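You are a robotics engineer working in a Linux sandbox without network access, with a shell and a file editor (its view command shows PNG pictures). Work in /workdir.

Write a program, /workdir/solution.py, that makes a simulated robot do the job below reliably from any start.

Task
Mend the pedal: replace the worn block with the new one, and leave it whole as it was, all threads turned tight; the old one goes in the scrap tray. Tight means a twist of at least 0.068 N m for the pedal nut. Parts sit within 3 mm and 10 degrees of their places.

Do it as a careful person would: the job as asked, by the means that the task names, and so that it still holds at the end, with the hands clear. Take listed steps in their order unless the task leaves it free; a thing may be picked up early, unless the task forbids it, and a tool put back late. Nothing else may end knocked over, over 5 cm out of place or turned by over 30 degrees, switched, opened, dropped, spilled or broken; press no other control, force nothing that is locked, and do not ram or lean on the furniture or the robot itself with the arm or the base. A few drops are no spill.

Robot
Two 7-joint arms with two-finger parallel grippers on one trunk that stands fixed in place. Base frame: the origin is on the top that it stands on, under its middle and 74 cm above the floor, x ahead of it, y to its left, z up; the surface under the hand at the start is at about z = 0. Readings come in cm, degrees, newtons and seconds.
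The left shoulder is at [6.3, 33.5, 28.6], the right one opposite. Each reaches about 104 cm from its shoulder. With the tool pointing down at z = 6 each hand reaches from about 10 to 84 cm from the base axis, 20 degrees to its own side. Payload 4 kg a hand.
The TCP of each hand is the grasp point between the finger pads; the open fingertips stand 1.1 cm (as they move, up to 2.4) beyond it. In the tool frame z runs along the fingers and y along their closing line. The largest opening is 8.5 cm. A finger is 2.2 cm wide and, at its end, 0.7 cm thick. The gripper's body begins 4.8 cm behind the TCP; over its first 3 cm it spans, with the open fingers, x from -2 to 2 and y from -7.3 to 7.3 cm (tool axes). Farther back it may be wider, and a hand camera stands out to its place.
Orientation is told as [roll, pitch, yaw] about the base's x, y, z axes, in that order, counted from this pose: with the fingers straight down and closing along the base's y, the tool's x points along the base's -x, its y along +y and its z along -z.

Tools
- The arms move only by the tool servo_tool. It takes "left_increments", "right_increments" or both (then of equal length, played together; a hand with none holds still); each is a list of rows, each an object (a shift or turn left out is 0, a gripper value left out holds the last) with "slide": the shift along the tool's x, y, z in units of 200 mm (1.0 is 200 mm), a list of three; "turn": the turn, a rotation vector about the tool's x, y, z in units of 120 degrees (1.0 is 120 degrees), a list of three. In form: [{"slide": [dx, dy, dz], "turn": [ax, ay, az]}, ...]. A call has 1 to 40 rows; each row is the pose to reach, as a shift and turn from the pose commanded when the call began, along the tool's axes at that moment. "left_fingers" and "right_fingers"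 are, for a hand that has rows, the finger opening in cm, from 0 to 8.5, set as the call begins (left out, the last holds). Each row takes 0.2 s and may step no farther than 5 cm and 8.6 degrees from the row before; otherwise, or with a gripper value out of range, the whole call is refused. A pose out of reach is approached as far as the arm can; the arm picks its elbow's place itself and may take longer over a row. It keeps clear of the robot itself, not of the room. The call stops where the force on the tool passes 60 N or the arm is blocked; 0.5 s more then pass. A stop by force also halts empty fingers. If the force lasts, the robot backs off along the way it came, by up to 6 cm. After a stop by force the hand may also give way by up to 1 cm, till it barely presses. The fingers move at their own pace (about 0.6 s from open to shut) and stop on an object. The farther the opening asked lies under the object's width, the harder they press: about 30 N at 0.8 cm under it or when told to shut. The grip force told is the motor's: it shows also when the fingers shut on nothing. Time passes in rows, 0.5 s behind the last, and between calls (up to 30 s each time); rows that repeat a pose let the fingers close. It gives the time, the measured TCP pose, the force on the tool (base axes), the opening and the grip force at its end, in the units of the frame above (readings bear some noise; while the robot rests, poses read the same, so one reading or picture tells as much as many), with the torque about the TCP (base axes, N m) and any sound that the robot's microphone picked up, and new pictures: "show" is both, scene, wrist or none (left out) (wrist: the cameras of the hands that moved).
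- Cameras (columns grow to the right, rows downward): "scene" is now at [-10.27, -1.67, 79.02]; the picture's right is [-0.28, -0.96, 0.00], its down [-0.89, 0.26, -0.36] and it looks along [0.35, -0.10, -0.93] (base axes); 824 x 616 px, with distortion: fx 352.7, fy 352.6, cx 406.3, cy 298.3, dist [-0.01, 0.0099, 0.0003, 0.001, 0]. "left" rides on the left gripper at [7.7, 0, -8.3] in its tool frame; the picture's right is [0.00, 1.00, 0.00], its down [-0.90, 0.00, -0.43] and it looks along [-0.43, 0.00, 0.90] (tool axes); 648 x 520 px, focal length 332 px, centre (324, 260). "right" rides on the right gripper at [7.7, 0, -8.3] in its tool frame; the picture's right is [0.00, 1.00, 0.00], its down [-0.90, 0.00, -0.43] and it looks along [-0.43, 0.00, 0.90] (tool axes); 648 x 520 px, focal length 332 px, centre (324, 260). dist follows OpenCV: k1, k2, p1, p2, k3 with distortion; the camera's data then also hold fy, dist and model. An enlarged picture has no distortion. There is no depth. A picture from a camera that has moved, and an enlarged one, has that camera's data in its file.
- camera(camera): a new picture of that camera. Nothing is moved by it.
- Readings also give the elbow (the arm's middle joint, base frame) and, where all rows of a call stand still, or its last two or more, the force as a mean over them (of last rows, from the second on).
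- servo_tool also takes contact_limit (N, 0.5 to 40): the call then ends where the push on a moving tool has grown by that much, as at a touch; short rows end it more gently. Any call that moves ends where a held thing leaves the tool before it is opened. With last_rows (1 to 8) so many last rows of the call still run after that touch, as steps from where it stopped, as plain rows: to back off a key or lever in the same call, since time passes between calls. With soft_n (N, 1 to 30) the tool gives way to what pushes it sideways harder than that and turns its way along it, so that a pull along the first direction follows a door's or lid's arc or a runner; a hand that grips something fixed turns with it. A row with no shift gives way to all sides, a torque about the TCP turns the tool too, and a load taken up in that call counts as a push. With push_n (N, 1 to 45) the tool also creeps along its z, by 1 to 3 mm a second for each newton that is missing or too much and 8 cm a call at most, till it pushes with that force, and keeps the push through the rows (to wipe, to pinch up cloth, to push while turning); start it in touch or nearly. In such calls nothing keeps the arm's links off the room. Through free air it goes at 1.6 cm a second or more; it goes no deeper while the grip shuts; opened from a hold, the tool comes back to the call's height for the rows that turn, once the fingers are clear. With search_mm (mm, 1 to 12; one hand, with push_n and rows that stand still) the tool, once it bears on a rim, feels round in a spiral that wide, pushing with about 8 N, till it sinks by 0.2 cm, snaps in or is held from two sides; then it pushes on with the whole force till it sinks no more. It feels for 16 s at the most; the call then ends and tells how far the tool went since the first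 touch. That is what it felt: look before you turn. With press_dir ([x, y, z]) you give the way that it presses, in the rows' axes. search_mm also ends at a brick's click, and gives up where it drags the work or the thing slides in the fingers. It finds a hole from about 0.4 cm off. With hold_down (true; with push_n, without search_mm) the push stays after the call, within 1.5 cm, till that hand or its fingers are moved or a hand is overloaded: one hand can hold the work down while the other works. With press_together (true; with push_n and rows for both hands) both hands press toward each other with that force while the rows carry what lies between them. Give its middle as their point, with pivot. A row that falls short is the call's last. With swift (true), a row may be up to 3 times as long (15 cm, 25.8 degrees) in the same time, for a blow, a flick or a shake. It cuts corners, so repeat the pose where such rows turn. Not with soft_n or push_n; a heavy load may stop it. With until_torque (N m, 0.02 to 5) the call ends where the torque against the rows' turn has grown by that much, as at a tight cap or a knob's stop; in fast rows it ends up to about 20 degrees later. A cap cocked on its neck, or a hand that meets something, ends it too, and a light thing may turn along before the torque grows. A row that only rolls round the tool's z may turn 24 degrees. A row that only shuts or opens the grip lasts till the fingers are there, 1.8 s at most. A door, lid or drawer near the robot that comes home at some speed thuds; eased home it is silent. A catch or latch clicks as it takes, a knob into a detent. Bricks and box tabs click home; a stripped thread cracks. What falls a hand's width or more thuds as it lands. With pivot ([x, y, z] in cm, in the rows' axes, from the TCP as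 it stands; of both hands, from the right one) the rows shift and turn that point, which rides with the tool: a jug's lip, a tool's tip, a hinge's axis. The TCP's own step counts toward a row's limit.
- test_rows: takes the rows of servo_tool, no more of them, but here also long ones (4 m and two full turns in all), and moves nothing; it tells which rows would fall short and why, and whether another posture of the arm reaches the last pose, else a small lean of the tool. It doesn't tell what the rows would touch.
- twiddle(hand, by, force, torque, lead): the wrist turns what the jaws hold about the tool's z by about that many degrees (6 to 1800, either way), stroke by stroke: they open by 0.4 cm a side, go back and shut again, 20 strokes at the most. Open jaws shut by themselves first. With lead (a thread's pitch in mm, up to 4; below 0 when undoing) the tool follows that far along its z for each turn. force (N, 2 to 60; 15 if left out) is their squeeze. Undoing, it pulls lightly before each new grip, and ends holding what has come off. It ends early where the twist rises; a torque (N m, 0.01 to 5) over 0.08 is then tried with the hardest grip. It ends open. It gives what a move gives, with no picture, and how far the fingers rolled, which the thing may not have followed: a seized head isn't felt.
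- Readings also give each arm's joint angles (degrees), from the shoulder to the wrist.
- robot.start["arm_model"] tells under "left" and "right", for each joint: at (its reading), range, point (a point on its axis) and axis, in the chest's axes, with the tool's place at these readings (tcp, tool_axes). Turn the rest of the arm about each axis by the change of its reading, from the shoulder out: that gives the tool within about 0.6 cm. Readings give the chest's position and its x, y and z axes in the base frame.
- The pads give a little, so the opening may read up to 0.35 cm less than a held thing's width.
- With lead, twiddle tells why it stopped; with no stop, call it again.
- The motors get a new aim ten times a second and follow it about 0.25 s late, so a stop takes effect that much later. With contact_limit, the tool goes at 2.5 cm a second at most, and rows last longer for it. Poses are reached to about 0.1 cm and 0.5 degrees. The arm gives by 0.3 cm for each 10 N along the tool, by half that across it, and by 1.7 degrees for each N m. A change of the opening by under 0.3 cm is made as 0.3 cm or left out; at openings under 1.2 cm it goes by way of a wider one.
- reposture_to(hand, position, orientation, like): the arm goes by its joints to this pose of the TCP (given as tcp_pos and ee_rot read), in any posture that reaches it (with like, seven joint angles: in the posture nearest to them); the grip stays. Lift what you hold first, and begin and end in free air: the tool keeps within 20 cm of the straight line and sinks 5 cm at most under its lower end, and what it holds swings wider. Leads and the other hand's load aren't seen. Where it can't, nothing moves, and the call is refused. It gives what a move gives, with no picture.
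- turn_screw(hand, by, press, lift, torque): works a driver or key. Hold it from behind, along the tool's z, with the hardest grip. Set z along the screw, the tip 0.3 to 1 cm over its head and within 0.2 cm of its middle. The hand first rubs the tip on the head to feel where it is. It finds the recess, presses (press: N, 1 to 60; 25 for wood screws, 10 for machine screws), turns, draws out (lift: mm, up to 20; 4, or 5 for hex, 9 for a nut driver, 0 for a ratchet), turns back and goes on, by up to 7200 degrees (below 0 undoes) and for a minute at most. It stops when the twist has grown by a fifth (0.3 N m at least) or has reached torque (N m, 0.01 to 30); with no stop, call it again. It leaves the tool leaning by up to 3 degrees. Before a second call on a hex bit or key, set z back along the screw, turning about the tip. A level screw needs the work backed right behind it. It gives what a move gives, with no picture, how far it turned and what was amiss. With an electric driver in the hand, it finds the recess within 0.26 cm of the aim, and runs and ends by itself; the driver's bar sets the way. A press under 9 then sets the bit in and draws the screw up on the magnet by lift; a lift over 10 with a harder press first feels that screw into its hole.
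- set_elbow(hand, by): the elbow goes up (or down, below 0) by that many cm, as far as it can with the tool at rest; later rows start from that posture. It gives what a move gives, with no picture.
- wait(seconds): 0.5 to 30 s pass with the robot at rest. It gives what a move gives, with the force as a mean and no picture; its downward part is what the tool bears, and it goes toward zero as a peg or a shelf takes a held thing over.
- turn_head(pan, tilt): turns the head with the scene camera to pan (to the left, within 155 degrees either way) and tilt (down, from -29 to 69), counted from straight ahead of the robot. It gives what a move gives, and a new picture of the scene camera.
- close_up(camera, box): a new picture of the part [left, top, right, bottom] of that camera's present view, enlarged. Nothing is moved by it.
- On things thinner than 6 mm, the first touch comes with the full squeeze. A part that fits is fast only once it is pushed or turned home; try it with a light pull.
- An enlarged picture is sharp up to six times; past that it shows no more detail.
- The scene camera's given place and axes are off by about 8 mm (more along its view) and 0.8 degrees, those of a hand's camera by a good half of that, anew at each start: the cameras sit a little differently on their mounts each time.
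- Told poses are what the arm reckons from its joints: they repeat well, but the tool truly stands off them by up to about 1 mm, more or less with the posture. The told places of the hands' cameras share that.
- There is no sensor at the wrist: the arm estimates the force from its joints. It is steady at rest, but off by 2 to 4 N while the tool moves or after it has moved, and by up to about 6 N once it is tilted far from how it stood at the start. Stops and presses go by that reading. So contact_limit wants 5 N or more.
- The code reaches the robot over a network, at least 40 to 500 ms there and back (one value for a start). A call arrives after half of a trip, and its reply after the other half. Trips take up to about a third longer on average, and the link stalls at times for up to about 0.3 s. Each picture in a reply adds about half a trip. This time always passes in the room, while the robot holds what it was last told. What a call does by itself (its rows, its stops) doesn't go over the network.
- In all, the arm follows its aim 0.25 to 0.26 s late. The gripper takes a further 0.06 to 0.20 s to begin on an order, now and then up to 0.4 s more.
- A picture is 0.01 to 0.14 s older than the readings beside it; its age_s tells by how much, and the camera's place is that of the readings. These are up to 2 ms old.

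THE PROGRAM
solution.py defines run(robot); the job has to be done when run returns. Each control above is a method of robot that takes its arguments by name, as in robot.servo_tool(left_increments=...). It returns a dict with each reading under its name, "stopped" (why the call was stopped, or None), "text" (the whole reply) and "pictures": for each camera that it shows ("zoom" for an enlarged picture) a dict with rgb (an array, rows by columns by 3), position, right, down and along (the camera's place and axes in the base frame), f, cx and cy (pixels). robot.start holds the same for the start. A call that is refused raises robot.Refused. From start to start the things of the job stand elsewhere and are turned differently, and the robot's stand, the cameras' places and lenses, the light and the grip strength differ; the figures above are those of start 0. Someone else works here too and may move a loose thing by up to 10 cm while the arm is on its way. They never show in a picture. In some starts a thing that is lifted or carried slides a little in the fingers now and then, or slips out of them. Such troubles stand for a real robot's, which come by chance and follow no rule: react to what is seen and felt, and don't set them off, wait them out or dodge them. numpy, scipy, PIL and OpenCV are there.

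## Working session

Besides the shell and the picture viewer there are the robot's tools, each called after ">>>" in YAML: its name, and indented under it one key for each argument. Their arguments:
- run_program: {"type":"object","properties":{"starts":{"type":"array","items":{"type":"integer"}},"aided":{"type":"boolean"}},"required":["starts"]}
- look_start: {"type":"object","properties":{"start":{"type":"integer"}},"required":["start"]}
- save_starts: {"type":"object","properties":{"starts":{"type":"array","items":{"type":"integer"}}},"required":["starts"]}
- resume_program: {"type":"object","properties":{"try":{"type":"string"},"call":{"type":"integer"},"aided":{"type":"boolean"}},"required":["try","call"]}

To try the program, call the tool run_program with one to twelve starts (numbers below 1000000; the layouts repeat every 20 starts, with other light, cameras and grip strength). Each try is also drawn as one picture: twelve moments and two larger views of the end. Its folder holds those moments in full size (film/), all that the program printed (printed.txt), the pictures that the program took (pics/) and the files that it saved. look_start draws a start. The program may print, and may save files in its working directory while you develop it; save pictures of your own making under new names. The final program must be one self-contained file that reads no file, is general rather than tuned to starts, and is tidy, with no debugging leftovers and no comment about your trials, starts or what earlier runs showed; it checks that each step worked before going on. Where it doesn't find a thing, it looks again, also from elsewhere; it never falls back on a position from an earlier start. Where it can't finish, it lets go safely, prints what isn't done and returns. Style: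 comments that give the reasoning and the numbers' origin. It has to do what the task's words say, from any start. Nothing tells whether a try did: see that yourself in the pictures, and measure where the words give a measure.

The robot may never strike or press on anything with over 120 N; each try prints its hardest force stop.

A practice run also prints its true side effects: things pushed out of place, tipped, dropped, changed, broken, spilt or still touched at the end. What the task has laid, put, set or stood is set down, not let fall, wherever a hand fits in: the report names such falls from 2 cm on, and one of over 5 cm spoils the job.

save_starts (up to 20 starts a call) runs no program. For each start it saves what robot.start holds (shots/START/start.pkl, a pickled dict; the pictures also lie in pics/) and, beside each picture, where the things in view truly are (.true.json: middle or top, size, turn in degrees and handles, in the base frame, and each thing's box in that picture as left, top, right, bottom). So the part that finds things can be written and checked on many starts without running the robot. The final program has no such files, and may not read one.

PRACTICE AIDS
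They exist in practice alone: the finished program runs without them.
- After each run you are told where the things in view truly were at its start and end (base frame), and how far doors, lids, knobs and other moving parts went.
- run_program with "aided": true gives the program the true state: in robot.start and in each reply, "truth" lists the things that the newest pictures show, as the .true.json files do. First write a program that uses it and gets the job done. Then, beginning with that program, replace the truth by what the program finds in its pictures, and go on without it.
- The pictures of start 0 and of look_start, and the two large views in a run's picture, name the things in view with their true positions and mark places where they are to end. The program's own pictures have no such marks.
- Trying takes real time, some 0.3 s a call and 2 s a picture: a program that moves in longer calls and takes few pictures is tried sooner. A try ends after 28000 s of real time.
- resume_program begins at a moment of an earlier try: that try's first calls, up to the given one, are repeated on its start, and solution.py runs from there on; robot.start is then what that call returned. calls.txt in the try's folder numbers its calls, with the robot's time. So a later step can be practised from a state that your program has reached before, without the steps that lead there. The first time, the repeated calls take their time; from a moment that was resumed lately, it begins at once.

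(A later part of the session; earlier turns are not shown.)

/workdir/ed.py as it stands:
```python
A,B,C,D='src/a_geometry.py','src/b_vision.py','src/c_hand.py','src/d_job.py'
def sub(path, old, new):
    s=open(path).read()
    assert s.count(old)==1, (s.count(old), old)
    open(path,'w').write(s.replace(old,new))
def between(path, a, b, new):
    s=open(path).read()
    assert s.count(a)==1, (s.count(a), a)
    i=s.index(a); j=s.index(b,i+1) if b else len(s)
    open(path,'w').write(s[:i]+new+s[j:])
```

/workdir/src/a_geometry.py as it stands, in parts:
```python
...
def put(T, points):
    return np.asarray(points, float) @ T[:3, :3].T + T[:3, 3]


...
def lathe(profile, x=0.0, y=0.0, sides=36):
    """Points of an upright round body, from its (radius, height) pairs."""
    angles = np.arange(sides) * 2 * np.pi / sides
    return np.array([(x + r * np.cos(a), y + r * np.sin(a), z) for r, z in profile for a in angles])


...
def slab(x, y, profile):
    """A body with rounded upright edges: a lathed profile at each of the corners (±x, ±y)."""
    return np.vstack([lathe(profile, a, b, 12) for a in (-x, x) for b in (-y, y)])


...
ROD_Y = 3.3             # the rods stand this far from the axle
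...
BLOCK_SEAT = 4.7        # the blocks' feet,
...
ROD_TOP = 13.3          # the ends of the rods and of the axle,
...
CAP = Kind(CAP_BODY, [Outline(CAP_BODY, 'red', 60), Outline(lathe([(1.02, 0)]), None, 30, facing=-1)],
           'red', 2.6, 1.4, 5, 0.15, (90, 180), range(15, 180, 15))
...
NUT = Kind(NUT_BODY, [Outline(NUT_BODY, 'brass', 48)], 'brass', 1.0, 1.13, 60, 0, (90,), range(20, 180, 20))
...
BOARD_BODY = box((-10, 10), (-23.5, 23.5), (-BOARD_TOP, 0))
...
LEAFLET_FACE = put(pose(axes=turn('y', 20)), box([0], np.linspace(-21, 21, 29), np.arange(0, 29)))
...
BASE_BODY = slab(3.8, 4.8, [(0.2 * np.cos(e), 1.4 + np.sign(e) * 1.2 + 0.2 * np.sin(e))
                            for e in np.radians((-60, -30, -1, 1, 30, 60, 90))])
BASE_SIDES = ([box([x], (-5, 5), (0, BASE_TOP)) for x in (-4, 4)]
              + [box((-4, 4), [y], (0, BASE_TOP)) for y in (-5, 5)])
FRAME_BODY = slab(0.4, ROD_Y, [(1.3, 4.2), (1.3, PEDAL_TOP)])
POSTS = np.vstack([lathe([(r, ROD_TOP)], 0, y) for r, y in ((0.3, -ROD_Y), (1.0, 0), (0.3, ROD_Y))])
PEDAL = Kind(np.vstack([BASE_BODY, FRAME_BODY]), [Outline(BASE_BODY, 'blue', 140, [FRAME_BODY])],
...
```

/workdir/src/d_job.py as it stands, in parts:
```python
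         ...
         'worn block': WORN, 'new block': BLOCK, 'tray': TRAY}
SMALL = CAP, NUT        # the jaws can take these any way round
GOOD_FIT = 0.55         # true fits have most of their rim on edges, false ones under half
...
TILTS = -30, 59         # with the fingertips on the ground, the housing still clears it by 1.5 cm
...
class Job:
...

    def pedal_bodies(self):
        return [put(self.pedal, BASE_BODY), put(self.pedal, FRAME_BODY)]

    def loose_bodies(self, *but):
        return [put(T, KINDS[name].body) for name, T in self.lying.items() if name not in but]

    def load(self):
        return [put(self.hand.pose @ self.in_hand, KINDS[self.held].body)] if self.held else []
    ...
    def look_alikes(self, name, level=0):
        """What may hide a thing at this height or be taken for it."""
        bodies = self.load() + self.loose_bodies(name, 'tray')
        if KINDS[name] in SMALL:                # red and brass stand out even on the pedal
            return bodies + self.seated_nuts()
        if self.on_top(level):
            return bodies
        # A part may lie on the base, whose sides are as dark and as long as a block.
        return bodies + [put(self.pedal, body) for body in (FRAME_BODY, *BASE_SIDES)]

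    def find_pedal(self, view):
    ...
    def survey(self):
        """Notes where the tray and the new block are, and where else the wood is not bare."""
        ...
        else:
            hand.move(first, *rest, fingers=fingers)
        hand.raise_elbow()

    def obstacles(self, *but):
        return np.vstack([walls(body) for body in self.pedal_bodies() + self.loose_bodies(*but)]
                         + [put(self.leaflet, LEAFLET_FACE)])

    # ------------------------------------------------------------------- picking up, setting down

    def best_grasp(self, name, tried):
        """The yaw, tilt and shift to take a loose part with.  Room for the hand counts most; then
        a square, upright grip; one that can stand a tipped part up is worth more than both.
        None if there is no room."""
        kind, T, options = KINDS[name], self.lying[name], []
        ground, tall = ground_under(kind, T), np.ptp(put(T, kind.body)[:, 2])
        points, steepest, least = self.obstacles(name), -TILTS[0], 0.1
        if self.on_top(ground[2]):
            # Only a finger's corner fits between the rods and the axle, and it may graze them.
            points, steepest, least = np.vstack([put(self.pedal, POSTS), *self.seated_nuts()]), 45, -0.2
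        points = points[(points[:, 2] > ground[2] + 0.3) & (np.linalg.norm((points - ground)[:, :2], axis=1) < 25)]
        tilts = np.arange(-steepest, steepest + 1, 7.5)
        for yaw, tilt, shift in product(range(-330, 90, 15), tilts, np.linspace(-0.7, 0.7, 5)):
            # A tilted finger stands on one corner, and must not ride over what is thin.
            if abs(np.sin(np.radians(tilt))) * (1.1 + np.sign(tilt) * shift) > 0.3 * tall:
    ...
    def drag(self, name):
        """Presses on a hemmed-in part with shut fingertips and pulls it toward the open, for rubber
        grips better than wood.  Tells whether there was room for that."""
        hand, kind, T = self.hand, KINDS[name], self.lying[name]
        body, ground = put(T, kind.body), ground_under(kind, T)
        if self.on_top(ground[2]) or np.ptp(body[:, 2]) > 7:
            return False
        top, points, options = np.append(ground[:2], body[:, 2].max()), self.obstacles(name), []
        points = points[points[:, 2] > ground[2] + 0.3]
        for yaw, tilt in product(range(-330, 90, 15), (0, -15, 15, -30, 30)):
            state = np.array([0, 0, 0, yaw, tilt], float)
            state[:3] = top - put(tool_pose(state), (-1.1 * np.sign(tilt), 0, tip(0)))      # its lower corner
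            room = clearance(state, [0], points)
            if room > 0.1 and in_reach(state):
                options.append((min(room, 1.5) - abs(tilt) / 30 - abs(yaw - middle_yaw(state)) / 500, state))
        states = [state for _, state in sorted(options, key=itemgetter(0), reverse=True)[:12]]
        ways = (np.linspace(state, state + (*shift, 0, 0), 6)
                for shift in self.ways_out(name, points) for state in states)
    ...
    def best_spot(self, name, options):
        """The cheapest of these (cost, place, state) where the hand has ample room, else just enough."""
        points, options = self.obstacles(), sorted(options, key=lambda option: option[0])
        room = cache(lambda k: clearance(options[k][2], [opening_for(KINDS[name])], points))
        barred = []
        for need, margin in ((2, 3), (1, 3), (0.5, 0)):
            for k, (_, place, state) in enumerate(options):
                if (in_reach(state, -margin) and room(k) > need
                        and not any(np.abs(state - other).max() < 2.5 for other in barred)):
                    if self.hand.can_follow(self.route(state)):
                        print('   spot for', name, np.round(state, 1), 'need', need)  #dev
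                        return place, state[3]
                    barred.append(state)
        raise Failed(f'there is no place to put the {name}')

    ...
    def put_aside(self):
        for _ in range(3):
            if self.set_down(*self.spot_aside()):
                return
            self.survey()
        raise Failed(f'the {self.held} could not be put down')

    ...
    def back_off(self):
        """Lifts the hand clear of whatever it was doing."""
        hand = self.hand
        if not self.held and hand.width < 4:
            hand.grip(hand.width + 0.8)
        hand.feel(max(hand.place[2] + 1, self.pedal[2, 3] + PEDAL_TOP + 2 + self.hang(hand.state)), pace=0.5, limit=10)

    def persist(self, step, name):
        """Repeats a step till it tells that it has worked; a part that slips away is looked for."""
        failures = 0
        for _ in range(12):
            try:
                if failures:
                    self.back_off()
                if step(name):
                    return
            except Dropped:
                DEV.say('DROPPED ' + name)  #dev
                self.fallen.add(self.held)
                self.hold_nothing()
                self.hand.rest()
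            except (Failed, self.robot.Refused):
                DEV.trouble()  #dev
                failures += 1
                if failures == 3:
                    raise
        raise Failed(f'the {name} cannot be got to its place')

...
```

>>> run_program:
  starts: [110,111,112,113,114,115,116,117,118,119,130,131]
  aided: true

```text
start 110: the program ran to its end; ended at 921 s after 451 calls; force stops 0; side effects: none; picture: runs/047_start110/film.png
truly, at the start (base frame, cm): rubber block middle [23.5, 11.3, 9.4], turned -90.0 degrees; new block middle [29.2, 19.1, 4.7], turned -31.0 degrees; end plate middle [23.5, 8.0, 13.3], turned -90.0 degrees; pedal nut middle [23.5, 11.3, 14.0], turned -90.0 degrees; pedal nut middle [23.5, 4.7, 14.0], turned -90.0 degrees; pedal cap middle [23.5, 8.0, 14.2], turned -90.0 degrees; worn block middle [23.5, 4.7, 9.4], turned -90.0 degrees; ped scrap top [23.0, -8.5, 1.3], turned -90.0 degrees; pedal leaflet middle [47.5, 1.2, 13.3], turned -88.0 degrees; scrap tray middle [23.0, -8.5, 2.3], turned -90.0 degrees; pedal body middle [23.5, 8.0, 7.5], turned -90.0 degrees; pedal board middle [23.0, 8.0, 0.8], turned -90.0 degrees
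truly, at the end (base frame, cm): rubber block middle [23.4, 11.6, 9.4], turned -90.0 degrees; new block middle [23.4, 5.0, 9.4], turned 0.0 degrees; end plate middle [23.4, 8.3, 13.3], turned -90.0 degrees; pedal nut middle [23.4, 11.5, 14.0], turned -176.0 degrees; pedal nut middle [23.4, 4.9, 14.0], turned 99.0 degrees; pedal cap middle [23.4, 8.2, 14.2], turned -75.0 degrees; worn block middle [23.0, -8.3, 5.1], turned -90.0 degrees; ped scrap top [23.0, -8.4, 1.3], turned -90.0 degrees; pedal body middle [23.4, 8.2, 7.5], turned -90.0 degrees; pedal leaflet middle [47.5, 1.2, 13.3], turned -88.0 degrees; pedal board middle [23.0, 8.1, 0.8], turned -90.0 degrees; scrap tray middle [23.0, -8.4, 2.3], turned -90.0 degrees
The pedal is mended.

start 111: the program ran to its end; ended at 1054 s after 450 calls; force stops 0; side effects: none; picture: runs/047_start111/film.png
truly, at the start (base frame, cm): rubber block middle [23.5, 11.3, 9.4], turned -90.0 degrees; new block middle [31.2, 17.9, 4.7], turned 37.0 degrees; end plate middle [23.5, 8.0, 13.3], turned -90.0 degrees; pedal nut middle [23.5, 11.3, 14.0], turned -90.0 degrees; pedal nut middle [23.5, 4.7, 14.0], turned -90.0 degrees; pedal cap middle [23.5, 8.0, 14.2], turned -90.0 degrees; worn block middle [23.5, 4.7, 9.4], turned -90.0 degrees; ped scrap top [23.0, -8.5, 1.3], turned -90.0 degrees; pedal leaflet middle [51.1, 3.3, 13.3], turned -86.0 degrees; pedal body middle [23.5, 8.0, 7.5], turned -90.0 degrees; pedal board middle [23.0, 8.0, 0.8], turned -90.0 degrees; scrap tray middle [23.0, -8.5, 2.3], turned -90.0 degrees
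truly, at the end (base frame, cm): rubber block middle [23.5, 11.4, 9.4], turned -90.0 degrees; new block middle [23.5, 4.7, 9.4], turned 90.0 degrees; end plate middle [23.5, 8.0, 13.3], turned -90.0 degrees; pedal nut middle [23.5, 11.3, 14.0], turned -12.0 degrees; pedal nut middle [23.5, 4.7, 14.0], turned 52.0 degrees; pedal cap middle [23.5, 8.0, 14.2], turned -104.0 degrees; worn block middle [23.0, -8.4, 5.1], turned -90.0 degrees; ped scrap top [23.0, -8.5, 1.3], turned -90.0 degrees; pedal body middle [23.5, 8.0, 7.5], turned -90.0 degrees; pedal leaflet middle [51.1, 3.3, 13.3], turned -86.0 degrees; pedal board middle [23.0, 8.0, 0.8], turned -90.0 degrees; scrap tray middle [23.0, -8.5, 2.3], turned -90.0 degrees
The pedal is mended.

start 112: the program ran to its end; ended at 1088 s after 538 calls; force stops 0; side effects: none; picture: runs/047_start112/film.png
truly, at the start (base frame, cm): rubber block middle [28.5, 16.3, 9.4], turned -90.0 degrees; new block middle [27.1, 20.8, 4.7], turned -97.0 degrees; end plate middle [28.5, 13.0, 13.3], turned -90.0 degrees; pedal nut middle [28.5, 16.3, 14.0], turned -90.0 degrees; pedal nut middle [28.5, 9.7, 14.0], turned -90.0 degrees; pedal cap middle [28.5, 13.0, 14.2], turned -90.0 degrees; worn block middle [28.5, 9.7, 9.4], turned -90.0 degrees; ped scrap top [28.0, -3.5, 1.3], turned -90.0 degrees; pedal leaflet middle [55.0, 5.1, 13.3], turned -81.0 degrees; scrap tray middle [28.0, -3.5, 2.3], turned -90.0 degrees; pedal body middle [28.5, 13.0, 7.5], turned -90.0 degrees; pedal board middle [28.0, 13.0, 0.8], turned -90.0 degrees
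truly, at the end (base frame, cm): rubber block middle [28.6, 16.2, 9.4], turned -90.0 degrees; new block middle [28.6, 9.6, 9.4], turned -90.0 degrees; end plate middle [28.6, 13.0, 13.3], turned -90.0 degrees; pedal nut middle [28.6, 16.3, 14.0], turned 36.0 degrees; pedal nut middle [28.6, 9.7, 14.0], turned -179.0 degrees; pedal cap middle [28.6, 13.0, 14.2], turned -120.0 degrees; worn block middle [28.1, -3.4, 5.1], turned -90.0 degrees; ped scrap top [28.0, -3.5, 1.3], turned -90.0 degrees; pedal body middle [28.6, 13.0, 7.5], turned -90.0 degrees; pedal leaflet middle [55.0, 5.1, 13.3], turned -81.0 degrees; pedal board middle [28.0, 13.0, 0.8], turned -90.0 degrees; scrap tray middle [28.0, -3.5, 2.3], turned -90.0 degrees
The pedal is mended.

start 113: the program ran to its end; ended at 1068 s after 509 calls; force stops 0; side effects: none; picture: runs/047_start113/film.png
truly, at the start (base frame, cm): rubber block middle [28.5, 11.3, 9.4], turned -90.0 degrees; new block middle [36.4, 25.0, 4.7], turned -55.0 degrees; end plate middle [28.5, 8.0, 13.3], turned -90.0 degrees; pedal nut middle [28.5, 11.3, 14.0], turned -90.0 degrees; pedal nut middle [28.5, 4.7, 14.0], turned -90.0 degrees; pedal cap middle [28.5, 8.0, 14.2], turned -90.0 degrees; worn block middle [28.5, 4.7, 9.4], turned -90.0 degrees; ped scrap top [28.0, -8.5, 1.3], turned -90.0 degrees; pedal leaflet middle [51.1, 2.9, 13.3], turned -92.0 degrees; scrap tray middle [28.0, -8.5, 2.3], turned -90.0 degrees; pedal body middle [28.5, 8.0, 7.5], turned -90.0 degrees; pedal board middle [28.0, 8.0, 0.8], turned -90.0 degrees
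truly, at the end (base frame, cm): rubber block middle [28.6, 11.3, 9.4], turned -90.0 degrees; new block middle [28.7, 4.8, 9.4], turned 0.0 degrees; end plate middle [15.1, 13.3, 0.2], turned -66.0 degrees; pedal nut middle [31.0, -19.0, 0.6], turned -179.0 degrees; pedal nut middle [33.9, 19.1, 1.5], turned 60.0 degrees; pedal cap middle [24.9, 29.0, 1.6], turned -90.0 degrees; worn block middle [28.0, -8.4, 5.1], turned -89.0 degrees; ped scrap top [28.1, -8.5, 1.3], turned -90.0 degrees; pedal body middle [28.6, 8.0, 7.5], turned -90.0 degrees; pedal board middle [28.1, 8.0, 0.8], turned -90.0 degrees; scrap tray middle [28.1, -8.5, 2.3], turned -90.0 degrees; pedal leaflet middle [51.1, 2.9, 13.3], turned -92.0 degrees
Stopped: the end plate could not be picked up.
Not done: refit the end plate, refit the first nut, refit the second nut, refit the cap, the last check.

start 114: the program ran to its end; ended at 917 s after 448 calls; force stops 0; side effects: none; picture: runs/047_start114/film.png
truly, at the start (base frame, cm): rubber block middle [23.5, 16.3, 9.4], turned -90.0 degrees; new block middle [24.5, 31.4, 4.7], turned 66.0 degrees; end plate middle [23.5, 13.0, 13.3], turned -90.0 degrees; pedal nut middle [23.5, 16.3, 14.0], turned -90.0 degrees; pedal nut middle [23.5, 9.7, 14.0], turned -90.0 degrees; pedal cap middle [23.5, 13.0, 14.2], turned -90.0 degrees; worn block middle [23.5, 9.7, 9.4], turned -90.0 degrees; ped scrap top [23.0, -3.5, 1.3], turned -90.0 degrees; pedal leaflet middle [50.4, 8.5, 13.3], turned -98.0 degrees; scrap tray middle [23.0, -3.5, 2.3], turned -90.0 degrees; pedal body middle [23.5, 13.0, 7.5], turned -90.0 degrees; pedal board middle [23.0, 13.0, 0.8], turned -90.0 degrees
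truly, at the end (base frame, cm): rubber block middle [23.4, 16.3, 9.4], turned -91.0 degrees; new block middle [23.4, 9.7, 9.4], turned 89.0 degrees; end plate middle [23.4, 13.0, 13.3], turned -91.0 degrees; pedal nut middle [23.4, 16.3, 14.0], turned 64.0 degrees; pedal nut middle [23.4, 9.7, 14.0], turned -2.0 degrees; pedal cap middle [23.4, 13.0, 14.2], turned -151.0 degrees; worn block middle [22.9, -3.4, 5.1], turned -90.0 degrees; ped scrap top [22.9, -3.5, 1.3], turned -90.0 degrees; pedal body middle [23.4, 13.0, 7.5], turned -90.0 degrees; pedal leaflet middle [50.4, 8.5, 13.3], turned -98.0 degrees; pedal board middle [22.9, 13.0, 0.8], turned -90.0 degrees; scrap tray middle [22.9, -3.5, 2.3], turned -90.0 degrees
The pedal is mended.

start 115: the program ran to its end; ended at 892 s after 441 calls; force stops 0; side effects: none; picture: runs/047_start115/film.png
truly, at the start (base frame, cm): rubber block middle [28.5, 6.3, 9.4], turned -90.0 degrees; new block middle [34.6, 21.9, 4.7], turned 76.0 degrees; end plate middle [28.5, 3.0, 13.3], turned -90.0 degrees; pedal nut middle [28.5, 6.3, 14.0], turned -90.0 degrees; pedal nut middle [28.5, -0.3, 14.0], turned -90.0 degrees; pedal cap middle [28.5, 3.0, 14.2], turned -90.0 degrees; worn block middle [28.5, -0.3, 9.4], turned -90.0 degrees; ped scrap top [28.0, -13.5, 1.3], turned -90.0 degrees; pedal leaflet middle [51.8, 8.1, 13.3], turned -89.0 degrees; pedal body middle [28.5, 3.0, 7.5], turned -90.0 degrees; pedal board middle [28.0, 3.0, 0.8], turned -90.0 degrees; scrap tray middle [28.0, -13.5, 2.3], turned -90.0 degrees
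truly, at the end (base frame, cm): rubber block middle [28.6, 6.1, 9.4], turned -90.0 degrees; new block middle [28.6, -0.5, 9.4], turned 90.0 degrees; end plate middle [28.6, 2.8, 13.3], turned -90.0 degrees; pedal nut middle [28.6, 6.1, 14.0], turned -67.0 degrees; pedal nut middle [28.5, -0.5, 14.0], turned -107.0 degrees; pedal cap middle [28.6, 2.8, 14.2], turned -76.0 degrees; worn block middle [28.2, -13.5, 5.1], turned -179.0 degrees; ped scrap top [28.0, -13.5, 1.3], turned -90.0 degrees; pedal leaflet middle [51.8, 8.1, 13.3], turned -89.0 degrees; pedal body middle [28.6, 2.8, 7.5], turned -90.0 degrees; pedal board middle [28.0, 3.0, 0.8], turned -90.0 degrees; scrap tray middle [28.0, -13.5, 2.3], turned -90.0 degrees
The pedal is mended.

start 116: the program ran to its end; ended at 1119 s after 459 calls; force stops 0; side effects: none; picture: runs/047_start116/film.png
truly, at the start (base frame, cm): rubber block middle [23.5, 1.3, 9.4], turned -90.0 degrees; new block middle [30.7, -4.2, 4.7], turned 109.0 degrees; end plate middle [23.5, -2.0, 13.3], turned -90.0 degrees; pedal nut middle [23.5, 1.3, 14.0], turned -90.0 degrees; pedal nut middle [23.5, -5.3, 14.0], turned -90.0 degrees; pedal cap middle [23.5, -2.0, 14.2], turned -90.0 degrees; worn block middle [23.5, -5.3, 9.4], turned -90.0 degrees; ped scrap top [23.0, -18.5, 1.3], turned -90.0 degrees; pedal leaflet middle [48.2, -5.8, 13.3], turned -90.0 degrees; pedal body middle [23.5, -2.0, 7.5], turned -90.0 degrees; scrap tray middle [23.0, -18.5, 2.3], turned -90.0 degrees; pedal board middle [23.0, -2.0, 0.8], turned -90.0 degrees
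truly, at the end (base frame, cm): rubber block middle [23.4, 1.4, 9.4], turned -90.0 degrees; new block middle [23.4, -5.2, 9.4], turned 179.0 degrees; end plate middle [23.4, -1.9, 13.3], turned -90.0 degrees; pedal nut middle [23.4, 1.4, 14.0], turned -65.0 degrees; pedal nut middle [23.4, -5.2, 14.0], turned 130.0 degrees; pedal cap middle [23.4, -1.9, 14.2], turned 178.0 degrees; worn block middle [25.4, -16.0, 5.1], turned -90.0 degrees; ped scrap top [23.0, -18.4, 1.3], turned -90.0 degrees; pedal body middle [23.4, -1.9, 7.5], turned -90.0 degrees; pedal leaflet middle [48.2, -5.8, 13.3], turned -90.0 degrees; pedal board middle [23.0, -1.9, 0.8], turned -90.0 degrees; scrap tray middle [23.0, -18.4, 2.3], turned -90.0 degrees
The pedal is mended.

start 117: the program ran to its end; ended at 952 s after 444 calls; force stops 0; side effects: none; picture: runs/047_start117/film.png
truly, at the start (base frame, cm): rubber block middle [28.5, 6.3, 9.4], turned -90.0 degrees; new block middle [31.7, 19.4, 4.7], turned 78.0 degrees; end plate middle [28.5, 3.0, 13.3], turned -90.0 degrees; pedal nut middle [28.5, -0.3, 14.0], turned -90.0 degrees; pedal cap middle [28.5, 3.0, 14.2], turned -90.0 degrees; worn block middle [28.5, -0.3, 9.4], turned -90.0 degrees; ped scrap top [25.9, -10.0, 1.3], turned -89.0 degrees; pedal leaflet middle [55.6, -6.3, 13.3], turned -90.0 degrees; pedal body middle [28.5, 3.0, 7.5], turned -90.0 degrees; pedal board middle [28.0, 3.0, 0.8], turned -90.0 degrees; scrap tray middle [25.9, -10.0, 2.3], turned -89.0 degrees
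truly, at the end (base frame, cm): rubber block middle [28.6, 6.4, 9.4], turned -90.0 degrees; new block middle [28.7, -0.2, 9.4], turned 90.0 degrees; end plate middle [28.7, 3.0, 13.3], turned -90.0 degrees; pedal nut middle [28.7, 6.3, 14.0], turned 50.0 degrees; pedal nut middle [28.7, -0.3, 14.0], turned -149.0 degrees; pedal cap middle [28.7, 3.0, 14.2], turned -92.0 degrees; worn block middle [26.0, -9.8, 5.1], turned -90.0 degrees; ped scrap top [26.0, -9.9, 1.3], turned -89.0 degrees; pedal body middle [28.7, 3.0, 7.5], turned -90.0 degrees; pedal board middle [28.1, 3.1, 0.8], turned -90.0 degrees; pedal leaflet middle [55.6, -6.3, 13.3], turned -90.0 degrees; scrap tray middle [26.0, -9.9, 2.3], turned -89.0 degrees
The pedal is mended.

start 118: the program ran to its end; ended at 917 s after 453 calls; force stops 0; side effects: none; picture: runs/047_start118/film.png
truly, at the start (base frame, cm): rubber block middle [23.5, 16.3, 9.4], turned -90.0 degrees; new block middle [29.0, 33.6, 4.7], turned -61.0 degrees; end plate middle [23.5, 13.0, 13.3], turned -90.0 degrees; pedal nut middle [23.5, 16.3, 14.0], turned -90.0 degrees; pedal nut middle [23.5, 9.7, 14.0], turned -90.0 degrees; pedal cap middle [23.5, 13.0, 14.2], turned -90.0 degrees; worn block middle [23.5, 9.7, 9.4], turned -90.0 degrees; ped scrap top [23.0, -3.5, 1.3], turned -90.0 degrees; pedal leaflet middle [48.0, 8.4, 13.3], turned -96.0 degrees; scrap tray middle [23.0, -3.5, 2.3], turned -90.0 degrees; pedal body middle [23.5, 13.0, 7.5], turned -90.0 degrees; pedal board middle [23.0, 13.0, 0.8], turned -90.0 degrees
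truly, at the end (base frame, cm): rubber block middle [23.6, 16.4, 9.4], turned -90.0 degrees; new block middle [23.6, 9.8, 9.4], turned 0.0 degrees; end plate middle [23.6, 13.1, 13.3], turned -90.0 degrees; pedal nut middle [23.6, 16.4, 14.0], turned -5.0 degrees; pedal nut middle [23.6, 9.8, 14.0], turned 6.0 degrees; pedal cap middle [23.6, 13.1, 14.2], turned -61.0 degrees; worn block middle [23.1, -3.2, 5.1], turned -90.0 degrees; ped scrap top [23.1, -3.5, 1.3], turned -90.0 degrees; pedal body middle [23.6, 13.1, 7.5], turned -90.0 degrees; pedal leaflet middle [48.0, 8.4, 13.3], turned -96.0 degrees; pedal board middle [23.0, 13.0, 0.8], turned -90.0 degrees; scrap tray middle [23.1, -3.5, 2.3], turned -90.0 degrees
The pedal is mended.

start 119: the program ran to its end; ended at 978 s after 458 calls; force stops 0; side effects: none; picture: runs/047_start119/film.png
truly, at the start (base frame, cm): rubber block middle [28.5, 11.3, 9.4], turned -90.0 degrees; new block middle [29.9, 16.7, 4.7], turned -134.0 degrees; end plate middle [28.5, 8.0, 13.3], turned -90.0 degrees; pedal nut middle [28.5, 11.3, 14.0], turned -90.0 degrees; pedal nut middle [28.5, 4.7, 14.0], turned -90.0 degrees; pedal cap middle [28.5, 8.0, 14.2], turned -90.0 degrees; worn block middle [28.5, 4.7, 9.4], turned -90.0 degrees; ped scrap top [28.0, -8.5, 1.3], turned -90.0 degrees; pedal leaflet middle [49.4, 9.8, 13.3], turned -89.0 degrees; scrap tray middle [28.0, -8.5, 2.3], turned -90.0 degrees; pedal body middle [28.5, 8.0, 7.5], turned -90.0 degrees; pedal board middle [28.0, 8.0, 0.8], turned -90.0 degrees
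truly, at the end (base frame, cm): rubber block middle [28.6, 11.4, 9.4], turned -90.0 degrees; new block middle [28.6, 4.8, 9.4], turned -89.0 degrees; end plate middle [28.6, 8.0, 13.3], turned -90.0 degrees; pedal nut middle [28.6, 11.3, 14.0], turned 114.0 degrees; pedal nut middle [28.6, 4.7, 14.0], turned 171.0 degrees; pedal cap middle [28.6, 8.0, 14.2], turned -45.0 degrees; worn block middle [28.0, -8.3, 5.1], turned -90.0 degrees; ped scrap top [28.0, -8.5, 1.3], turned -90.0 degrees; pedal leaflet middle [49.4, 9.8, 13.3], turned -89.0 degrees; pedal body middle [28.6, 8.0, 7.5], turned -90.0 degrees; pedal board middle [28.0, 8.0, 0.8], turned -90.0 degrees; scrap tray middle [28.0, -8.5, 2.3], turned -90.0 degrees
The pedal is mended.

start 130: the program ran to its end; ended at 733 s after 591 calls; force stops 0; side effects: none; picture: runs/047_start130/film.png
truly, at the start (base frame, cm): rubber block middle [23.5, 11.3, 9.4], turned -90.0 degrees; new block middle [29.2, 19.1, 4.7], turned -31.0 degrees; end plate middle [23.5, 8.0, 13.3], turned -90.0 degrees; pedal nut middle [23.5, 11.3, 14.0], turned -90.0 degrees; pedal nut middle [23.5, 4.7, 14.0], turned -90.0 degrees; pedal cap middle [23.5, 8.0, 14.2], turned -90.0 degrees; worn block middle [23.5, 4.7, 9.4], turned -90.0 degrees; ped scrap top [23.0, -8.5, 1.3], turned -90.0 degrees; pedal leaflet middle [47.5, 1.2, 13.3], turned -88.0 degrees; scrap tray middle [23.0, -8.5, 2.3], turned -90.0 degrees; pedal body middle [23.5, 8.0, 7.5], turned -90.0 degrees; pedal board middle [23.0, 8.0, 0.8], turned -90.0 degrees
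truly, at the end (base frame, cm): rubber block middle [23.5, 11.2, 9.4], turned -90.0 degrees; new block middle [29.2, 19.1, 4.7], turned -31.0 degrees; end plate middle [18.1, 19.0, 1.1], turned -59.0 degrees; pedal nut middle [21.0, -21.0, 0.6], turned 2.0 degrees; pedal cap middle [24.2, 28.0, 1.6], turned -90.0 degrees; worn block middle [22.9, 1.7, 5.0], turned -119.0 degrees; ped scrap top [23.0, -8.5, 1.3], turned -90.0 degrees; scrap tray middle [23.0, -8.5, 2.3], turned -90.0 degrees; pedal leaflet middle [47.5, 1.2, 13.3], turned -88.0 degrees; pedal body middle [23.5, 7.9, 7.5], turned -90.0 degrees; pedal board middle [23.0, 8.0, 0.8], turned -90.0 degrees
Stopped: there is no room to grasp the worn block.
Not done: scrap the worn block, refit the new block, refit the end plate, refit the first nut, refit the second nut, refit the cap, the last check.

start 131: the program ran to its end; ended at 973 s after 461 calls; force stops 0; side effects: none; picture: runs/047_start131/film.png
truly, at the start (base frame, cm): rubber block middle [23.5, 11.3, 9.4], turned -90.0 degrees; new block middle [31.2, 17.9, 4.7], turned 37.0 degrees; end plate middle [23.5, 8.0, 13.3], turned -90.0 degrees; pedal nut middle [23.5, 11.3, 14.0], turned -90.0 degrees; pedal nut middle [23.5, 4.7, 14.0], turned -90.0 degrees; pedal cap middle [23.5, 8.0, 14.2], turned -90.0 degrees; worn block middle [23.5, 4.7, 9.4], turned -90.0 degrees; ped scrap top [23.0, -8.5, 1.3], turned -90.0 degrees; pedal leaflet middle [51.1, 3.3, 13.3], turned -86.0 degrees; pedal body middle [23.5, 8.0, 7.5], turned -90.0 degrees; pedal board middle [23.0, 8.0, 0.8], turned -90.0 degrees; scrap tray middle [23.0, -8.5, 2.3], turned -90.0 degrees
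truly, at the end (base frame, cm): rubber block middle [23.3, 11.3, 9.4], turned -90.0 degrees; new block middle [23.4, 4.7, 9.4], turned 90.0 degrees; end plate middle [23.4, 7.9, 13.3], turned -90.0 degrees; pedal nut middle [23.4, 11.3, 14.0], turned 0.0 degrees; pedal nut middle [23.4, 4.7, 14.0], turned 43.0 degrees; pedal cap middle [23.4, 8.0, 14.2], turned -106.0 degrees; worn block middle [23.0, -8.3, 5.1], turned -90.0 degrees; ped scrap top [22.9, -8.5, 1.3], turned -90.0 degrees; pedal body middle [23.4, 8.0, 7.5], turned -90.0 degrees; pedal leaflet middle [51.1, 3.3, 13.3], turned -86.0 degrees; pedal board middle [22.9, 8.0, 0.8], turned -90.0 degrees; scrap tray middle [22.9, -8.5, 2.3], turned -90.0 degrees
The pedal is mended.
```

```bash
cd /workdir; cat > rep2.sh <<'EOF'
#!/bin/bash
for d in runs/$1_start*; do echo "== ${d#runs/}: $(tail -1 $d/calls.txt)"; grep -E 'SLID |MOVED|DROPPED|STOP |SHORT|searched|TROUBLE|Stopped|Not done|Error|DRAG ' $d/log.txt | grep -v 'SLID.* t0 -> .* t[012] at\|FALSE' | cut -c1-${2:-130} | head -${3:-12}; done
EOF
chmod +x rep2.sh; ./rep2.sh 047
```

```text
== 047_start110: 451 920.7 s camera
[ 472.2] searched new block: over home 0.31: p [23.45  4.79 14.07] yaw -89.6 tilt 0.7 w 2.33 F [-0.4 -0.8  2.6] el [20.19, -19.1, 
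== 047_start111: 450 1053.2 s camera
== 047_start112: 538 1087.5 s camera
   SLID new block [ 0.26 -0.05  4.45] t0 -> [0.24 0.   4.49] t7 at 461.1 (held 3.4 s)
   MOVED end plate [22.9 30.   1.1] -> [22.7 24.9  1.1] y-89 t0 at 493.4 tcp [23.02, 30.06, 4.86]
   SLID second nut [ 0.06 -0.04  1.98] t0 -> [ 0.   -0.01  2.  ] t7 at 737.4 (held 6.8 s)
== 047_start113: 509 1067.6 s servo_tool
[ 516.6] searched new block: over home 0.36: p [28.68  4.76 14.06] yaw -90.0 tilt 0.7 w 2.27 F [0.2 0.3 0.5] el [22.1, -19.01, 64.
   SLID end plate [-0.1   0.03  2.17] t1 -> [ 1.19 -6.83 17.68] t180 at 548.0 (held 3.7 s)
   STOP stopped in row 12 (right hand): the held thing left the tool; the commanded pose is now the measured one
[ 548.0] DROPPED end plate: p [28.7   8.1  18.79] yaw -89.8 tilt 0.1 w 0.00 F [ 1.1  1.  -1.9] el [21.2, -18.39, 64.98]  
[ 568.5] DRAG end plate by [-6.  0.]: p [22.38  9.25  3.51] yaw -0.1 tilt -15.1 w 0.00 F [ 1.4 -0.4  0.7] el [20.89, -7.91, 58.91]
   MOVED end plate [21.9  9.4  1.1] -> [16.7  9.3  0.7] y-64 t168 at 572.3 tcp [16.28, 9.31, 3.17]
[ 638.0] DRAG end plate by [-1.4  0.5]: p [16.62  9.42  3.39] yaw -104.9 tilt 0.0 w 0.00 F [0.1 1.1 1.6] el [17.61, -8.1, 60.41]  
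   MOVED end plate [16.6  9.3  0.7] -> [15.3  9.7  0.2] y-67 t180 at 639.6 tcp [15.28, 9.95, 2.93]
[ 699.3] DRAG end plate by [-0.3  1.5]: p [15.41  9.71  2.67] yaw -105.1 tilt 0.1 w 0.00 F [ 1.1  1.2 -0.2] el [16.99, -7.3, 59.99
   TROUBLE pick_up <- refit <- persist <run_path>.Failed: the end plate could not be picked up
[ 784.2] DRAG end plate by [-0.3  1.5]: p [15.5  10.3   2.67] yaw -105.1 tilt -0.1 w 0.00 F [ 1.9  0.7 -0.1] el [17.18, -6.99, 59.
   MOVED end plate [15.4 10.2  0.2] -> [15.2 11.2  0.2] y-67 t180 at 785.8 tcp [15.16, 11.67, 2.68]
== 047_start114: 448 916.6 s camera
[ 465.5] searched new block: over home 2.57: p [23.42  9.71 16.24] yaw -89.5 tilt -0.7 w 2.28 F [-1.7 -3.3  5.7] el [18.91, -15.6,
   SLID end plate [-0.05  0.1   2.16] t0 -> [-0.    0.03  2.19] t6 at 502.6 (held 9.5 s)
   SLID end plate [-0.01  0.12  2.24] t5 -> [-0.04  0.12  2.14] t0 at 510.2 (held 17.1 s)
   STOP stopped in row 2 (right hand): it sank and bears again, or is held from two sides; the commanded pose is now the measured 
[ 510.2] searched end plate: over home 0.05: p [23.38 13.01 15.54] yaw -90.1 tilt 0.7 w 3.40 F [ 0.2 -1.   4.5] el [20.1, -13.8, 6
== 047_start115: 441 892.3 s camera
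[ 441.9] searched new block: over home 0.32: p [28.52 -0.38 14.07] yaw -89.8 tilt 0.3 w 2.27 F [-0.  -0.2 -0.4] el [23.6, -23.7, 6
== 047_start116: 459 1118.5 s camera
[ 543.7] searched new block: over home 2.35: p [23.48 -5.41 16.11] yaw -90.4 tilt 1.1 w 2.27 F [ 1.2 -0.2  5.4] el [14.9, -26.59, 
   MOVED pedal cap [29.  10.1  1.6] -> [24.9 19.2  1.6] y-179 t0 at 1042.2 tcp [28.97, 10.25, 6.01]
== 047_start117: 444 951.8 s camera
[ 475.1] searched new block: over home 2.10: p [28.59 -0.3  15.85] yaw -89.7 tilt 1.2 w 2.28 F [-0.8 -0.4  2.5] el [20.79, -23.8, 
== 047_start118: 453 916.7 s camera
[ 470.4] searched new block: over home 0.65: p [23.59  9.8  14.4 ] yaw -90.3 tilt -0.5 w 2.31 F [-1.4 -3.4  1.8] el [19.6, -14.9, 
== 047_start119: 458 977.6 s camera
[ 492.6] searched new block: over home 0.65: p [28.48  4.68 14.38] yaw -89.6 tilt 0.9 w 2.32 F [ 0.1 -1.4 -1.1] el [22.01, -19.4, 
== 047_start130: 591 733.2 s servo_tool
   SLID worn block [-0.01  0.04  4.2 ] t0 -> [ 7.39 -0.22 19.85] t29 at 413.2 (held 1.7 s)
   STOP stopped in row 6 (right hand): the held thing left the tool; the commanded pose is now the measured one
[ 413.2] DROPPED worn block: p [23.01 -5.73 24.84] yaw -90.6 tilt 0.1 w 0.00 F [ 3.1  1.3 -1.3] el [10.61, -30.78, 70.3]  
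   TROUBLE make_room <- pick_up <- scrap <- persist <run_path>.Failed: there is no room to grasp the worn block
   TROUBLE make_room <- pick_up <- scrap <- persist <run_path>.Failed: there is no room to grasp the worn block
   TROUBLE make_room <- pick_up <- scrap <- persist <run_path>.Failed: there is no room to grasp the worn block
   TROUBLE make_room <- pick_up <- scrap <- persist <- do <- run <run_path>.Failed: there is no room to grasp the worn block
Stopped: there is no room to grasp the worn block.
Not done: scrap the worn block, refit the new block, refit the end plate, refit the first nut, refit the second nut, refit the cap
== 047_start131: 461 972.4 s camera
```

```bash
cd /workdir && awk '/DROPPED/{c++} c>=1' runs/047_start113/log.txt | grep -v 'truth\|unreach\|TRAY\|BLOCK' | cut -c1-140 | head -70
```

```text
[ 548.0] DROPPED end plate: p [28.7   8.1  18.79] yaw -89.8 tilt 0.1 w 0.00 F [ 1.1  1.  -1.9] el [21.2, -18.39, 64.98]  
      fit#69 PLATE q 1.00 seen 1.00 at [21.84  9.27  0.91] yaw 103.1 tilt 1.1
[ 568.5] DRAG end plate by [-6.  0.]: p [22.38  9.25  3.51] yaw -0.1 tilt -15.1 w 0.00 F [ 1.4 -0.4  0.7] el [20.89, -7.91, 58.91]  end plat
   MOVED end plate [21.9  9.4  1.1] -> [16.7  9.3  0.7] y-64 t168 at 572.3 tcp [16.28, 9.31, 3.17]
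      fit#70 PLATE q 0.71 seen 1.00 at [16.61  9.24  0.77] yaw 117.3 tilt 6.0
      fit#71 PLATE q 0.38 seen 1.00 at [15.52  9.02  2.32] yaw -78.8 tilt 20.6
[ 574.3] DRAGGED: p [16.34  9.27  7.71] yaw -0.1 tilt -15.0 w 0.00 F [ 1.6 -0.7 -1.1] el [17.61, -9.31, 61.31]  end plate [16.6, 9.3, 0.7] y
   grasp end plate [ 16.6   9.2   2.3 -62.7   0. ] 0.0 merit 3.6
      fit#72 PLATE q 0.95 seen 1.00 at [16.69  9.26  0.5 ] yaw 116.0 tilt 6.8
      fit#73 PLATE q 0.46 seen 1.00 at [16.77  9.27  0.09] yaw 117.5 tilt 1.6
      fit#74 PLATE q 1.00 seen 1.00 at [16.71  9.3   0.56] yaw 116.0 tilt 11.4
[ 594.5] touched ground, error 0.94: p [16.68  9.32  2.96] yaw -64.1 tilt -0.2 w 5.08 F [ 0.8  0.1 -0.9] el [19.92, -8.27, 59.72]  
   grasp end plate [  16.7    9.3    1.8 -244.     0. ] 0.0 merit 3.3
      fit#75 PLATE q 0.75 seen 1.00 at [16.59  9.44  0.06] yaw 115.2 tilt 4.0
      fit#76 PLATE q 0.33 seen 1.00 at [16.55  9.55  0.1 ] yaw 115.8 tilt 5.6
      fit#77 PLATE q 0.85 seen 1.00 at [16.64  9.35  0.5 ] yaw 115.6 tilt 11.2
[ 617.3] touched ground, error 0.95: p [16.6   9.38  2.95] yaw -244.0 tilt 0.0 w 5.08 F [-1.4 -0.5 -2.1] el [10.2, -6.0, 60.6]  
   grasp end plate [ 16.4   9.9   2.  -64.4 -15. ] 0.0 merit 3.1
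[ 638.0] DRAG end plate by [-1.4  0.5]: p [16.62  9.42  3.39] yaw -104.9 tilt 0.0 w 0.00 F [0.1 1.1 1.6] el [17.61, -8.1, 60.41]  end plate 
   MOVED end plate [16.6  9.3  0.7] -> [15.3  9.7  0.2] y-67 t180 at 639.6 tcp [15.28, 9.95, 2.93]
      fit#78 PLATE q 0.97 seen 0.80 at [15.39  9.7  -0.05] yaw 113.8 tilt 1.2
[ 641.6] DRAGGED: p [15.25  9.92  7.77] yaw -104.9 tilt -0.1 w 0.00 F [ 2.2 -0.3 -0.4] el [16.61, -10.49, 62.61]  end plate [15.3, 9.7, 0.2]
   grasp end plate [ 15.4   9.7   1.7 -66.2   0. ] 0.0 merit 3.7
      fit#79 PLATE q 1.00 seen 1.00 at [1.54e+01 9.72e+00 1.00e-02] yaw 113.5 tilt 0.3
      fit#80 PLATE q 0.93 seen 1.00 at [1.539e+01 9.710e+00 1.000e-02] yaw 113.5 tilt 0.1
[ 658.0] touched ground, error 0.90: p [15.49  9.72  2.96] yaw -66.5 tilt 0.1 w 5.04 F [-1.2  1.4 -0.4] el [19.6, -8.01, 59.61]  
   grasp end plate [  15.4    9.7    1.8 -246.5    0. ] 0.0 merit 3.5
      fit#81 PLATE q 1.00 seen 1.00 at [15.39  9.7   0.02] yaw 113.5 tilt 0.4
      fit#82 PLATE q 0.94 seen 1.00 at [1.54e+01 9.71e+00 1.00e-02] yaw 113.5 tilt 0.4
[ 679.5] touched ground, error 0.93: p [15.4   9.73  2.97] yaw -246.8 tilt 0.1 w 5.04 F [ 1.2 -0.2 -0.4] el [9.69, -5.9, 60.51]  
   grasp end plate [ 15.4   9.7   1.8 -66.5   0. ] 0.0 merit 2.7
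[ 699.3] DRAG end plate by [-0.3  1.5]: p [15.41  9.71  2.67] yaw -105.1 tilt 0.1 w 0.00 F [ 1.1  1.2 -0.2] el [16.99, -7.3, 59.99]  end pla
      fit#83 PLATE q 0.96 seen 0.77 at [15.39 10.2  -0.04] yaw 113.8 tilt 1.3
[ 702.7] DRAGGED: p [15.39 10.14  6.76] yaw -105.1 tilt 0.0 w 0.00 F [-0.1  0.7 -1.5] el [16.9, -9.81, 61.99]  end plate [15.4, 10.2, 0.2] y
   grasp end plate [ 15.4  10.2   1.7 -66.2   0. ] 0.0 merit 3.7
      fit#84 PLATE q 1.00 seen 1.00 at [1.541e+01 1.025e+01 1.000e-02] yaw 113.4 tilt 0.4
      fit#85 PLATE q 0.92 seen 1.00 at [1.540e+01 1.024e+01 1.000e-02] yaw 113.4 tilt 0.3
[ 719.5] touched ground, error 0.90: p [15.45 10.27  2.96] yaw -66.6 tilt 0.0 w 5.08 F [0.4 1.3 0. ] el [19.6, -7.69, 59.4]  
   TROUBLE pick_up <- refit <- persist <run_path>.Failed: the end plate could not be picked up
   grasp end plate [ 15.4  10.2   1.8 -66.6   0. ] 0.0 merit 3.7
      fit#86 PLATE q 1.00 seen 1.00 at [1.541e+01 1.025e+01 1.000e-02] yaw 113.4 tilt 0.3
      fit#87 PLATE q 0.93 seen 1.00 at [1.542e+01 1.026e+01 1.000e-02] yaw 113.4 tilt 0.3
[ 743.5] touched ground, error 0.90: p [15.42 10.29  2.95] yaw -66.7 tilt 0.0 w 5.08 F [-0.3  0.1 -1.3] el [19.79, -7.7, 59.29]  
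   grasp end plate [  15.4   10.3    1.8 -246.6    0. ] 0.0 merit 3.5
      fit#88 PLATE q 1.00 seen 1.00 at [15.41 10.23  0.02] yaw 113.4 tilt 0.6
      fit#89 PLATE q 0.92 seen 1.00 at [1.541e+01 1.024e+01 1.000e-02] yaw 113.4 tilt 0.4
[ 764.6] touched ground, error 0.92: p [15.53 10.25  2.96] yaw -246.5 tilt -0.1 w 5.08 F [ 0.6 -0.2 -0.9] el [9.7, -5.7, 60.38]  
   grasp end plate [ 15.4  10.2   1.8 -66.6   0. ] 0.0 merit 2.7
[ 784.2] DRAG end plate by [-0.3  1.5]: p [15.5  10.3   2.67] yaw -105.1 tilt -0.1 w 0.00 F [ 1.9  0.7 -0.1] el [17.18, -6.99, 59.7]  end pl
   MOVED end plate [15.4 10.2  0.2] -> [15.2 11.2  0.2] y-67 t180 at 785.8 tcp [15.16, 11.67, 2.68]
      fit#90 PLATE q 0.87 seen 0.66 at [15.21 11.14 -0.04] yaw 114.1 tilt 2.1
[ 787.8] DRAGGED: p [15.19 11.71  6.52] yaw -105.0 tilt 0.1 w 0.00 F [-0.2 -0.9  0.7] el [17.11, -8.91, 61.21]  end plate [15.2, 11.2, 0.2] 
   grasp end plate [ 15.2  11.1   1.6 -65.9   0. ] 0.0 merit 3.7
      fit#91 PLATE q 0.99 seen 1.00 at [1.523e+01 1.119e+01 1.000e-02] yaw 113.6 tilt 0.4
      fit#92 PLATE q 0.93 seen 1.00 at [1.523e+01 1.120e+01 1.000e-02] yaw 113.6 tilt 0.3
[ 804.5] touched ground, error 0.91: p [15.31 11.21  2.96] yaw -66.7 tilt -0.0 w 5.08 F [ 1.6 -1.3  0.3] el [19.71, -7.31, 59.01]  
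   grasp end plate [  15.2   11.2    1.8 -246.4    0. ] 0.0 merit 3.5
      fit#93 PLATE q 1.00 seen 1.00 at [15.22 11.16  0.02] yaw 113.6 tilt 0.4
      fit#94 PLATE q 0.93 seen 1.00 at [1.524e+01 1.115e+01 1.000e-02] yaw 113.6 tilt 0.4
[ 825.9] touched ground, error 0.93: p [15.31 11.12  2.97] yaw -246.4 tilt -0.1 w 5.08 F [-0.1 -0.1  1.3] el [9.49, -5.3, 60.1]  
   grasp end plate [ 15.2  11.2   1.8 -66.4   0. ] 0.0 merit 2.7
[ 845.3] DRAG end plate by [-0.3  1.5]: p [15.25 11.12  2.7 ] yaw -105.0 tilt 0.2 w 0.00 F [ 1.7 -0.3  1.4] el [17.3, -6.79, 59.49]  end pla
      fit#95 PLATE q 0.87 seen 0.63 at [15.1  11.97 -0.03] yaw 114.2 tilt 2.2
[ 849.0] DRAGGED: p [14.99 12.67  6.47] yaw -105.0 tilt -0.2 w 0.00 F [1.1 0.2 0.7] el [16.79, -8.19, 60.81]  end plate [15.0, 12.0, 0.2] y-
   grasp end plate [ 15.1  12.    1.6 -65.8   0. ] 0.0 merit 3.7
      fit#96 PLATE q 1.00 seen 1.00 at [1.51e+01 1.20e+01 1.00e-02] yaw 113.6 tilt 0.3
      fit#97 PLATE q 0.93 seen 1.00 at [1.51e+01 1.20e+01 1.00e-02] yaw 113.6 tilt 0.3
[ 866.0] touched ground, error 0.91: p [15.12 12.04  2.97] yaw -66.7 tilt 0.0 w 5.04 F [ 0.3  1.9 -0.6] el [19.8, -6.9, 58.58]  
   grasp end plate [  15.1   12.     1.8 -246.4    0. ] 0.0 merit 3.5
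      fit#98 PLATE q 1.00 seen 1.00 at [15.08 12.    0.02] yaw 113.6 tilt 0.3
```

```bash
cd /workdir && cat > /tmp/e.py <<'EOF'
from ed import *
# --- A: the frame as it is
sub(A,"""POSTS = np.vstack(""","""# With a block off, the frame is the lower plate, a bare rod (here at +y), and the axle with the other block.
OPEN_FRAME = [slab(0.4, ROD_Y, [(1.3, 4.2), (1.3, BLOCK_SEAT)]), lathe([(0.3, 4.2), (0.3, ROD_TOP)], 0, ROD_Y),
              np.vstack([FRAME_BODY[FRAME_BODY[:, 1] < 0], lathe([(1.1, 4.2), (1.1, ROD_TOP)])])]
POSTS = np.vstack(""")
sub(D,"""    def pedal_bodies(self):
        return [put(self.pedal, BASE_BODY), put(self.pedal, FRAME_BODY)]
""","""    def pedal_bodies(self):
        \"\"\"The base first, then the frame.\"\"\"
        frame = [FRAME_BODY]
        if not self.seated & set(BLOCKS):
            frame = [body * (1, np.sign(self.seats['worn block'][0]), 1) for body in OPEN_FRAME]
        return [put(self.pedal, body) for body in (BASE_BODY, *frame)]
""")
sub(D,"""        return bodies + [put(self.pedal, body) for body in (FRAME_BODY, *BASE_SIDES)]
""","""        return bodies + self.pedal_bodies()[1:] + [put(self.pedal, side) for side in BASE_SIDES]
""")
sub(D,"""SMALL = CAP, NUT ""","""BLOCKS = 'worn block', 'new block'
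SMALL = CAP, NUT """)
# --- F: the board's edge
between(D,"    def obstacles(self, *but):","    # ------------------------------------------------------------------- picking",'''    def obstacles(self, level, *but):
        """Points on everything that stands out over a level."""
        bodies = [put(self.board, BOARD_BODY)] + self.pedal_bodies() + self.loose_bodies(*but)
        points = np.vstack([*map(walls, bodies), put(self.leaflet, LEAFLET_FACE)])
        return points[points[:, 2] > level + 0.3]

''')
sub(D,"points, steepest, least = self.obstacles(name), -TILTS[0], 0.1","points, steepest, least = self.obstacles(ground[2], name), -TILTS[0], 0.1")
sub(D,"""        top, points, options = np.append(ground[:2], body[:, 2].max()), self.obstacles(name), []
        points = points[points[:, 2] > ground[2] + 0.3]
""","""        top, points, options = np.append(ground[:2], body[:, 2].max()), self.obstacles(ground[2], name), []
""")
sub(D,"points, options = self.obstacles(), sorted(options, key=lambda option: option[0])","points, options = self.obstacles(self.board[2, 3]), sorted(options, key=itemgetter(0))")
# --- E
sub(D,"""                if failures:
                    self.back_off()
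""","""                if failures:
                    self.back_off()
                if failures and self.held:      # a fresh look and a fresh grip may help
                    self.survey()
                    self.put_aside()
""")
EOF
python3 /tmp/e.py && grep -n "def examine" -A36 src/d_job.py
```

```text
373:    def examine(self, name, place, span, last=None):
374-        """Looks closely at a place for a thing, which is likely to lie as it was last seen."""
375-        kind = KINDS[name]
376-        last = resting(kind, place, 0) if last is None else last
377-        poses = {way: all_yaws(kind, place, way) for way in (0, *kind.falls)}
378-        extent = np.vstack([put(T, kind.body) for each in poses.values() for T in each[::3]])
379-        view = self.look((extent[:, None] + box((-span, span), (-span, span), [0])).reshape(-1, 3),
380-                         self.look_alikes(name, place[2]))
381-
382-        def shows(T):
383-            """Seen edge-on, the flat plate would fit any straight edge."""
384-            sight = view.camera[:3, 3] - T[:3, 3]
385-            return kind is not PLATE or abs(T[:3, 2] @ sight) > 0.55 * np.linalg.norm(sight)
386-
387-        def merit(starts, spread, bonus):
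388-            result = fit([view], kind, sweep(view, kind, starts, (span, span, 0)), spread)
389-            # The worn block's outline is a plain box, which many other edges suggest.
390-            hollow = kind is WORN and view.share('grey', put(result.pose, kind.body)) < 0.5
391-            if kind is WORN: print('         grey %.2f' % view.share('grey', put(result.pose, kind.body)))  #dev
392-            return (result.quality + bonus) * (result.seen > 0.3 and shows(result.pose) and not hollow), result
393-
394-        fits = [merit(each, (1, 1, 0.05, 3, 3, 10), 0.1 * (way == tipping(kind, last))) for way, each in poses.items()]
395-        if kind.leans and max(fits, key=itemgetter(0))[0] < 0.85:
396-            # With so many more poses to choose from, a leaning one has to fit clearly better.
397-            leaning = [resting(kind, place, yaw, way, spin)
398-                       for yaw, way, spin in product(range(0, 360, 20), kind.leans, (0, 90)[:1 + (kind is PLATE)])]
399-            fits.append(merit([*filter(shows, leaning), last], (1, 1, 0.7, 10, 10, 10), -0.15))
400-        print('      truth', DEV.tr(name.split()[-1]))  #dev
401-        best, result = max(fits, key=itemgetter(0))
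402-        return result._replace(quality=min(best, result.quality))
403-
404-    def see(self, name):
405-        """Looks closely where a thing was; tells whether it is there."""
406-        if name in self.lying:
407-            kind, T = KINDS[name], self.lying.pop(name)
408-            # A fit that leans a little reaches a little too low, and that must not add up from look to look.
409-            place = ground_under(kind, T)
```

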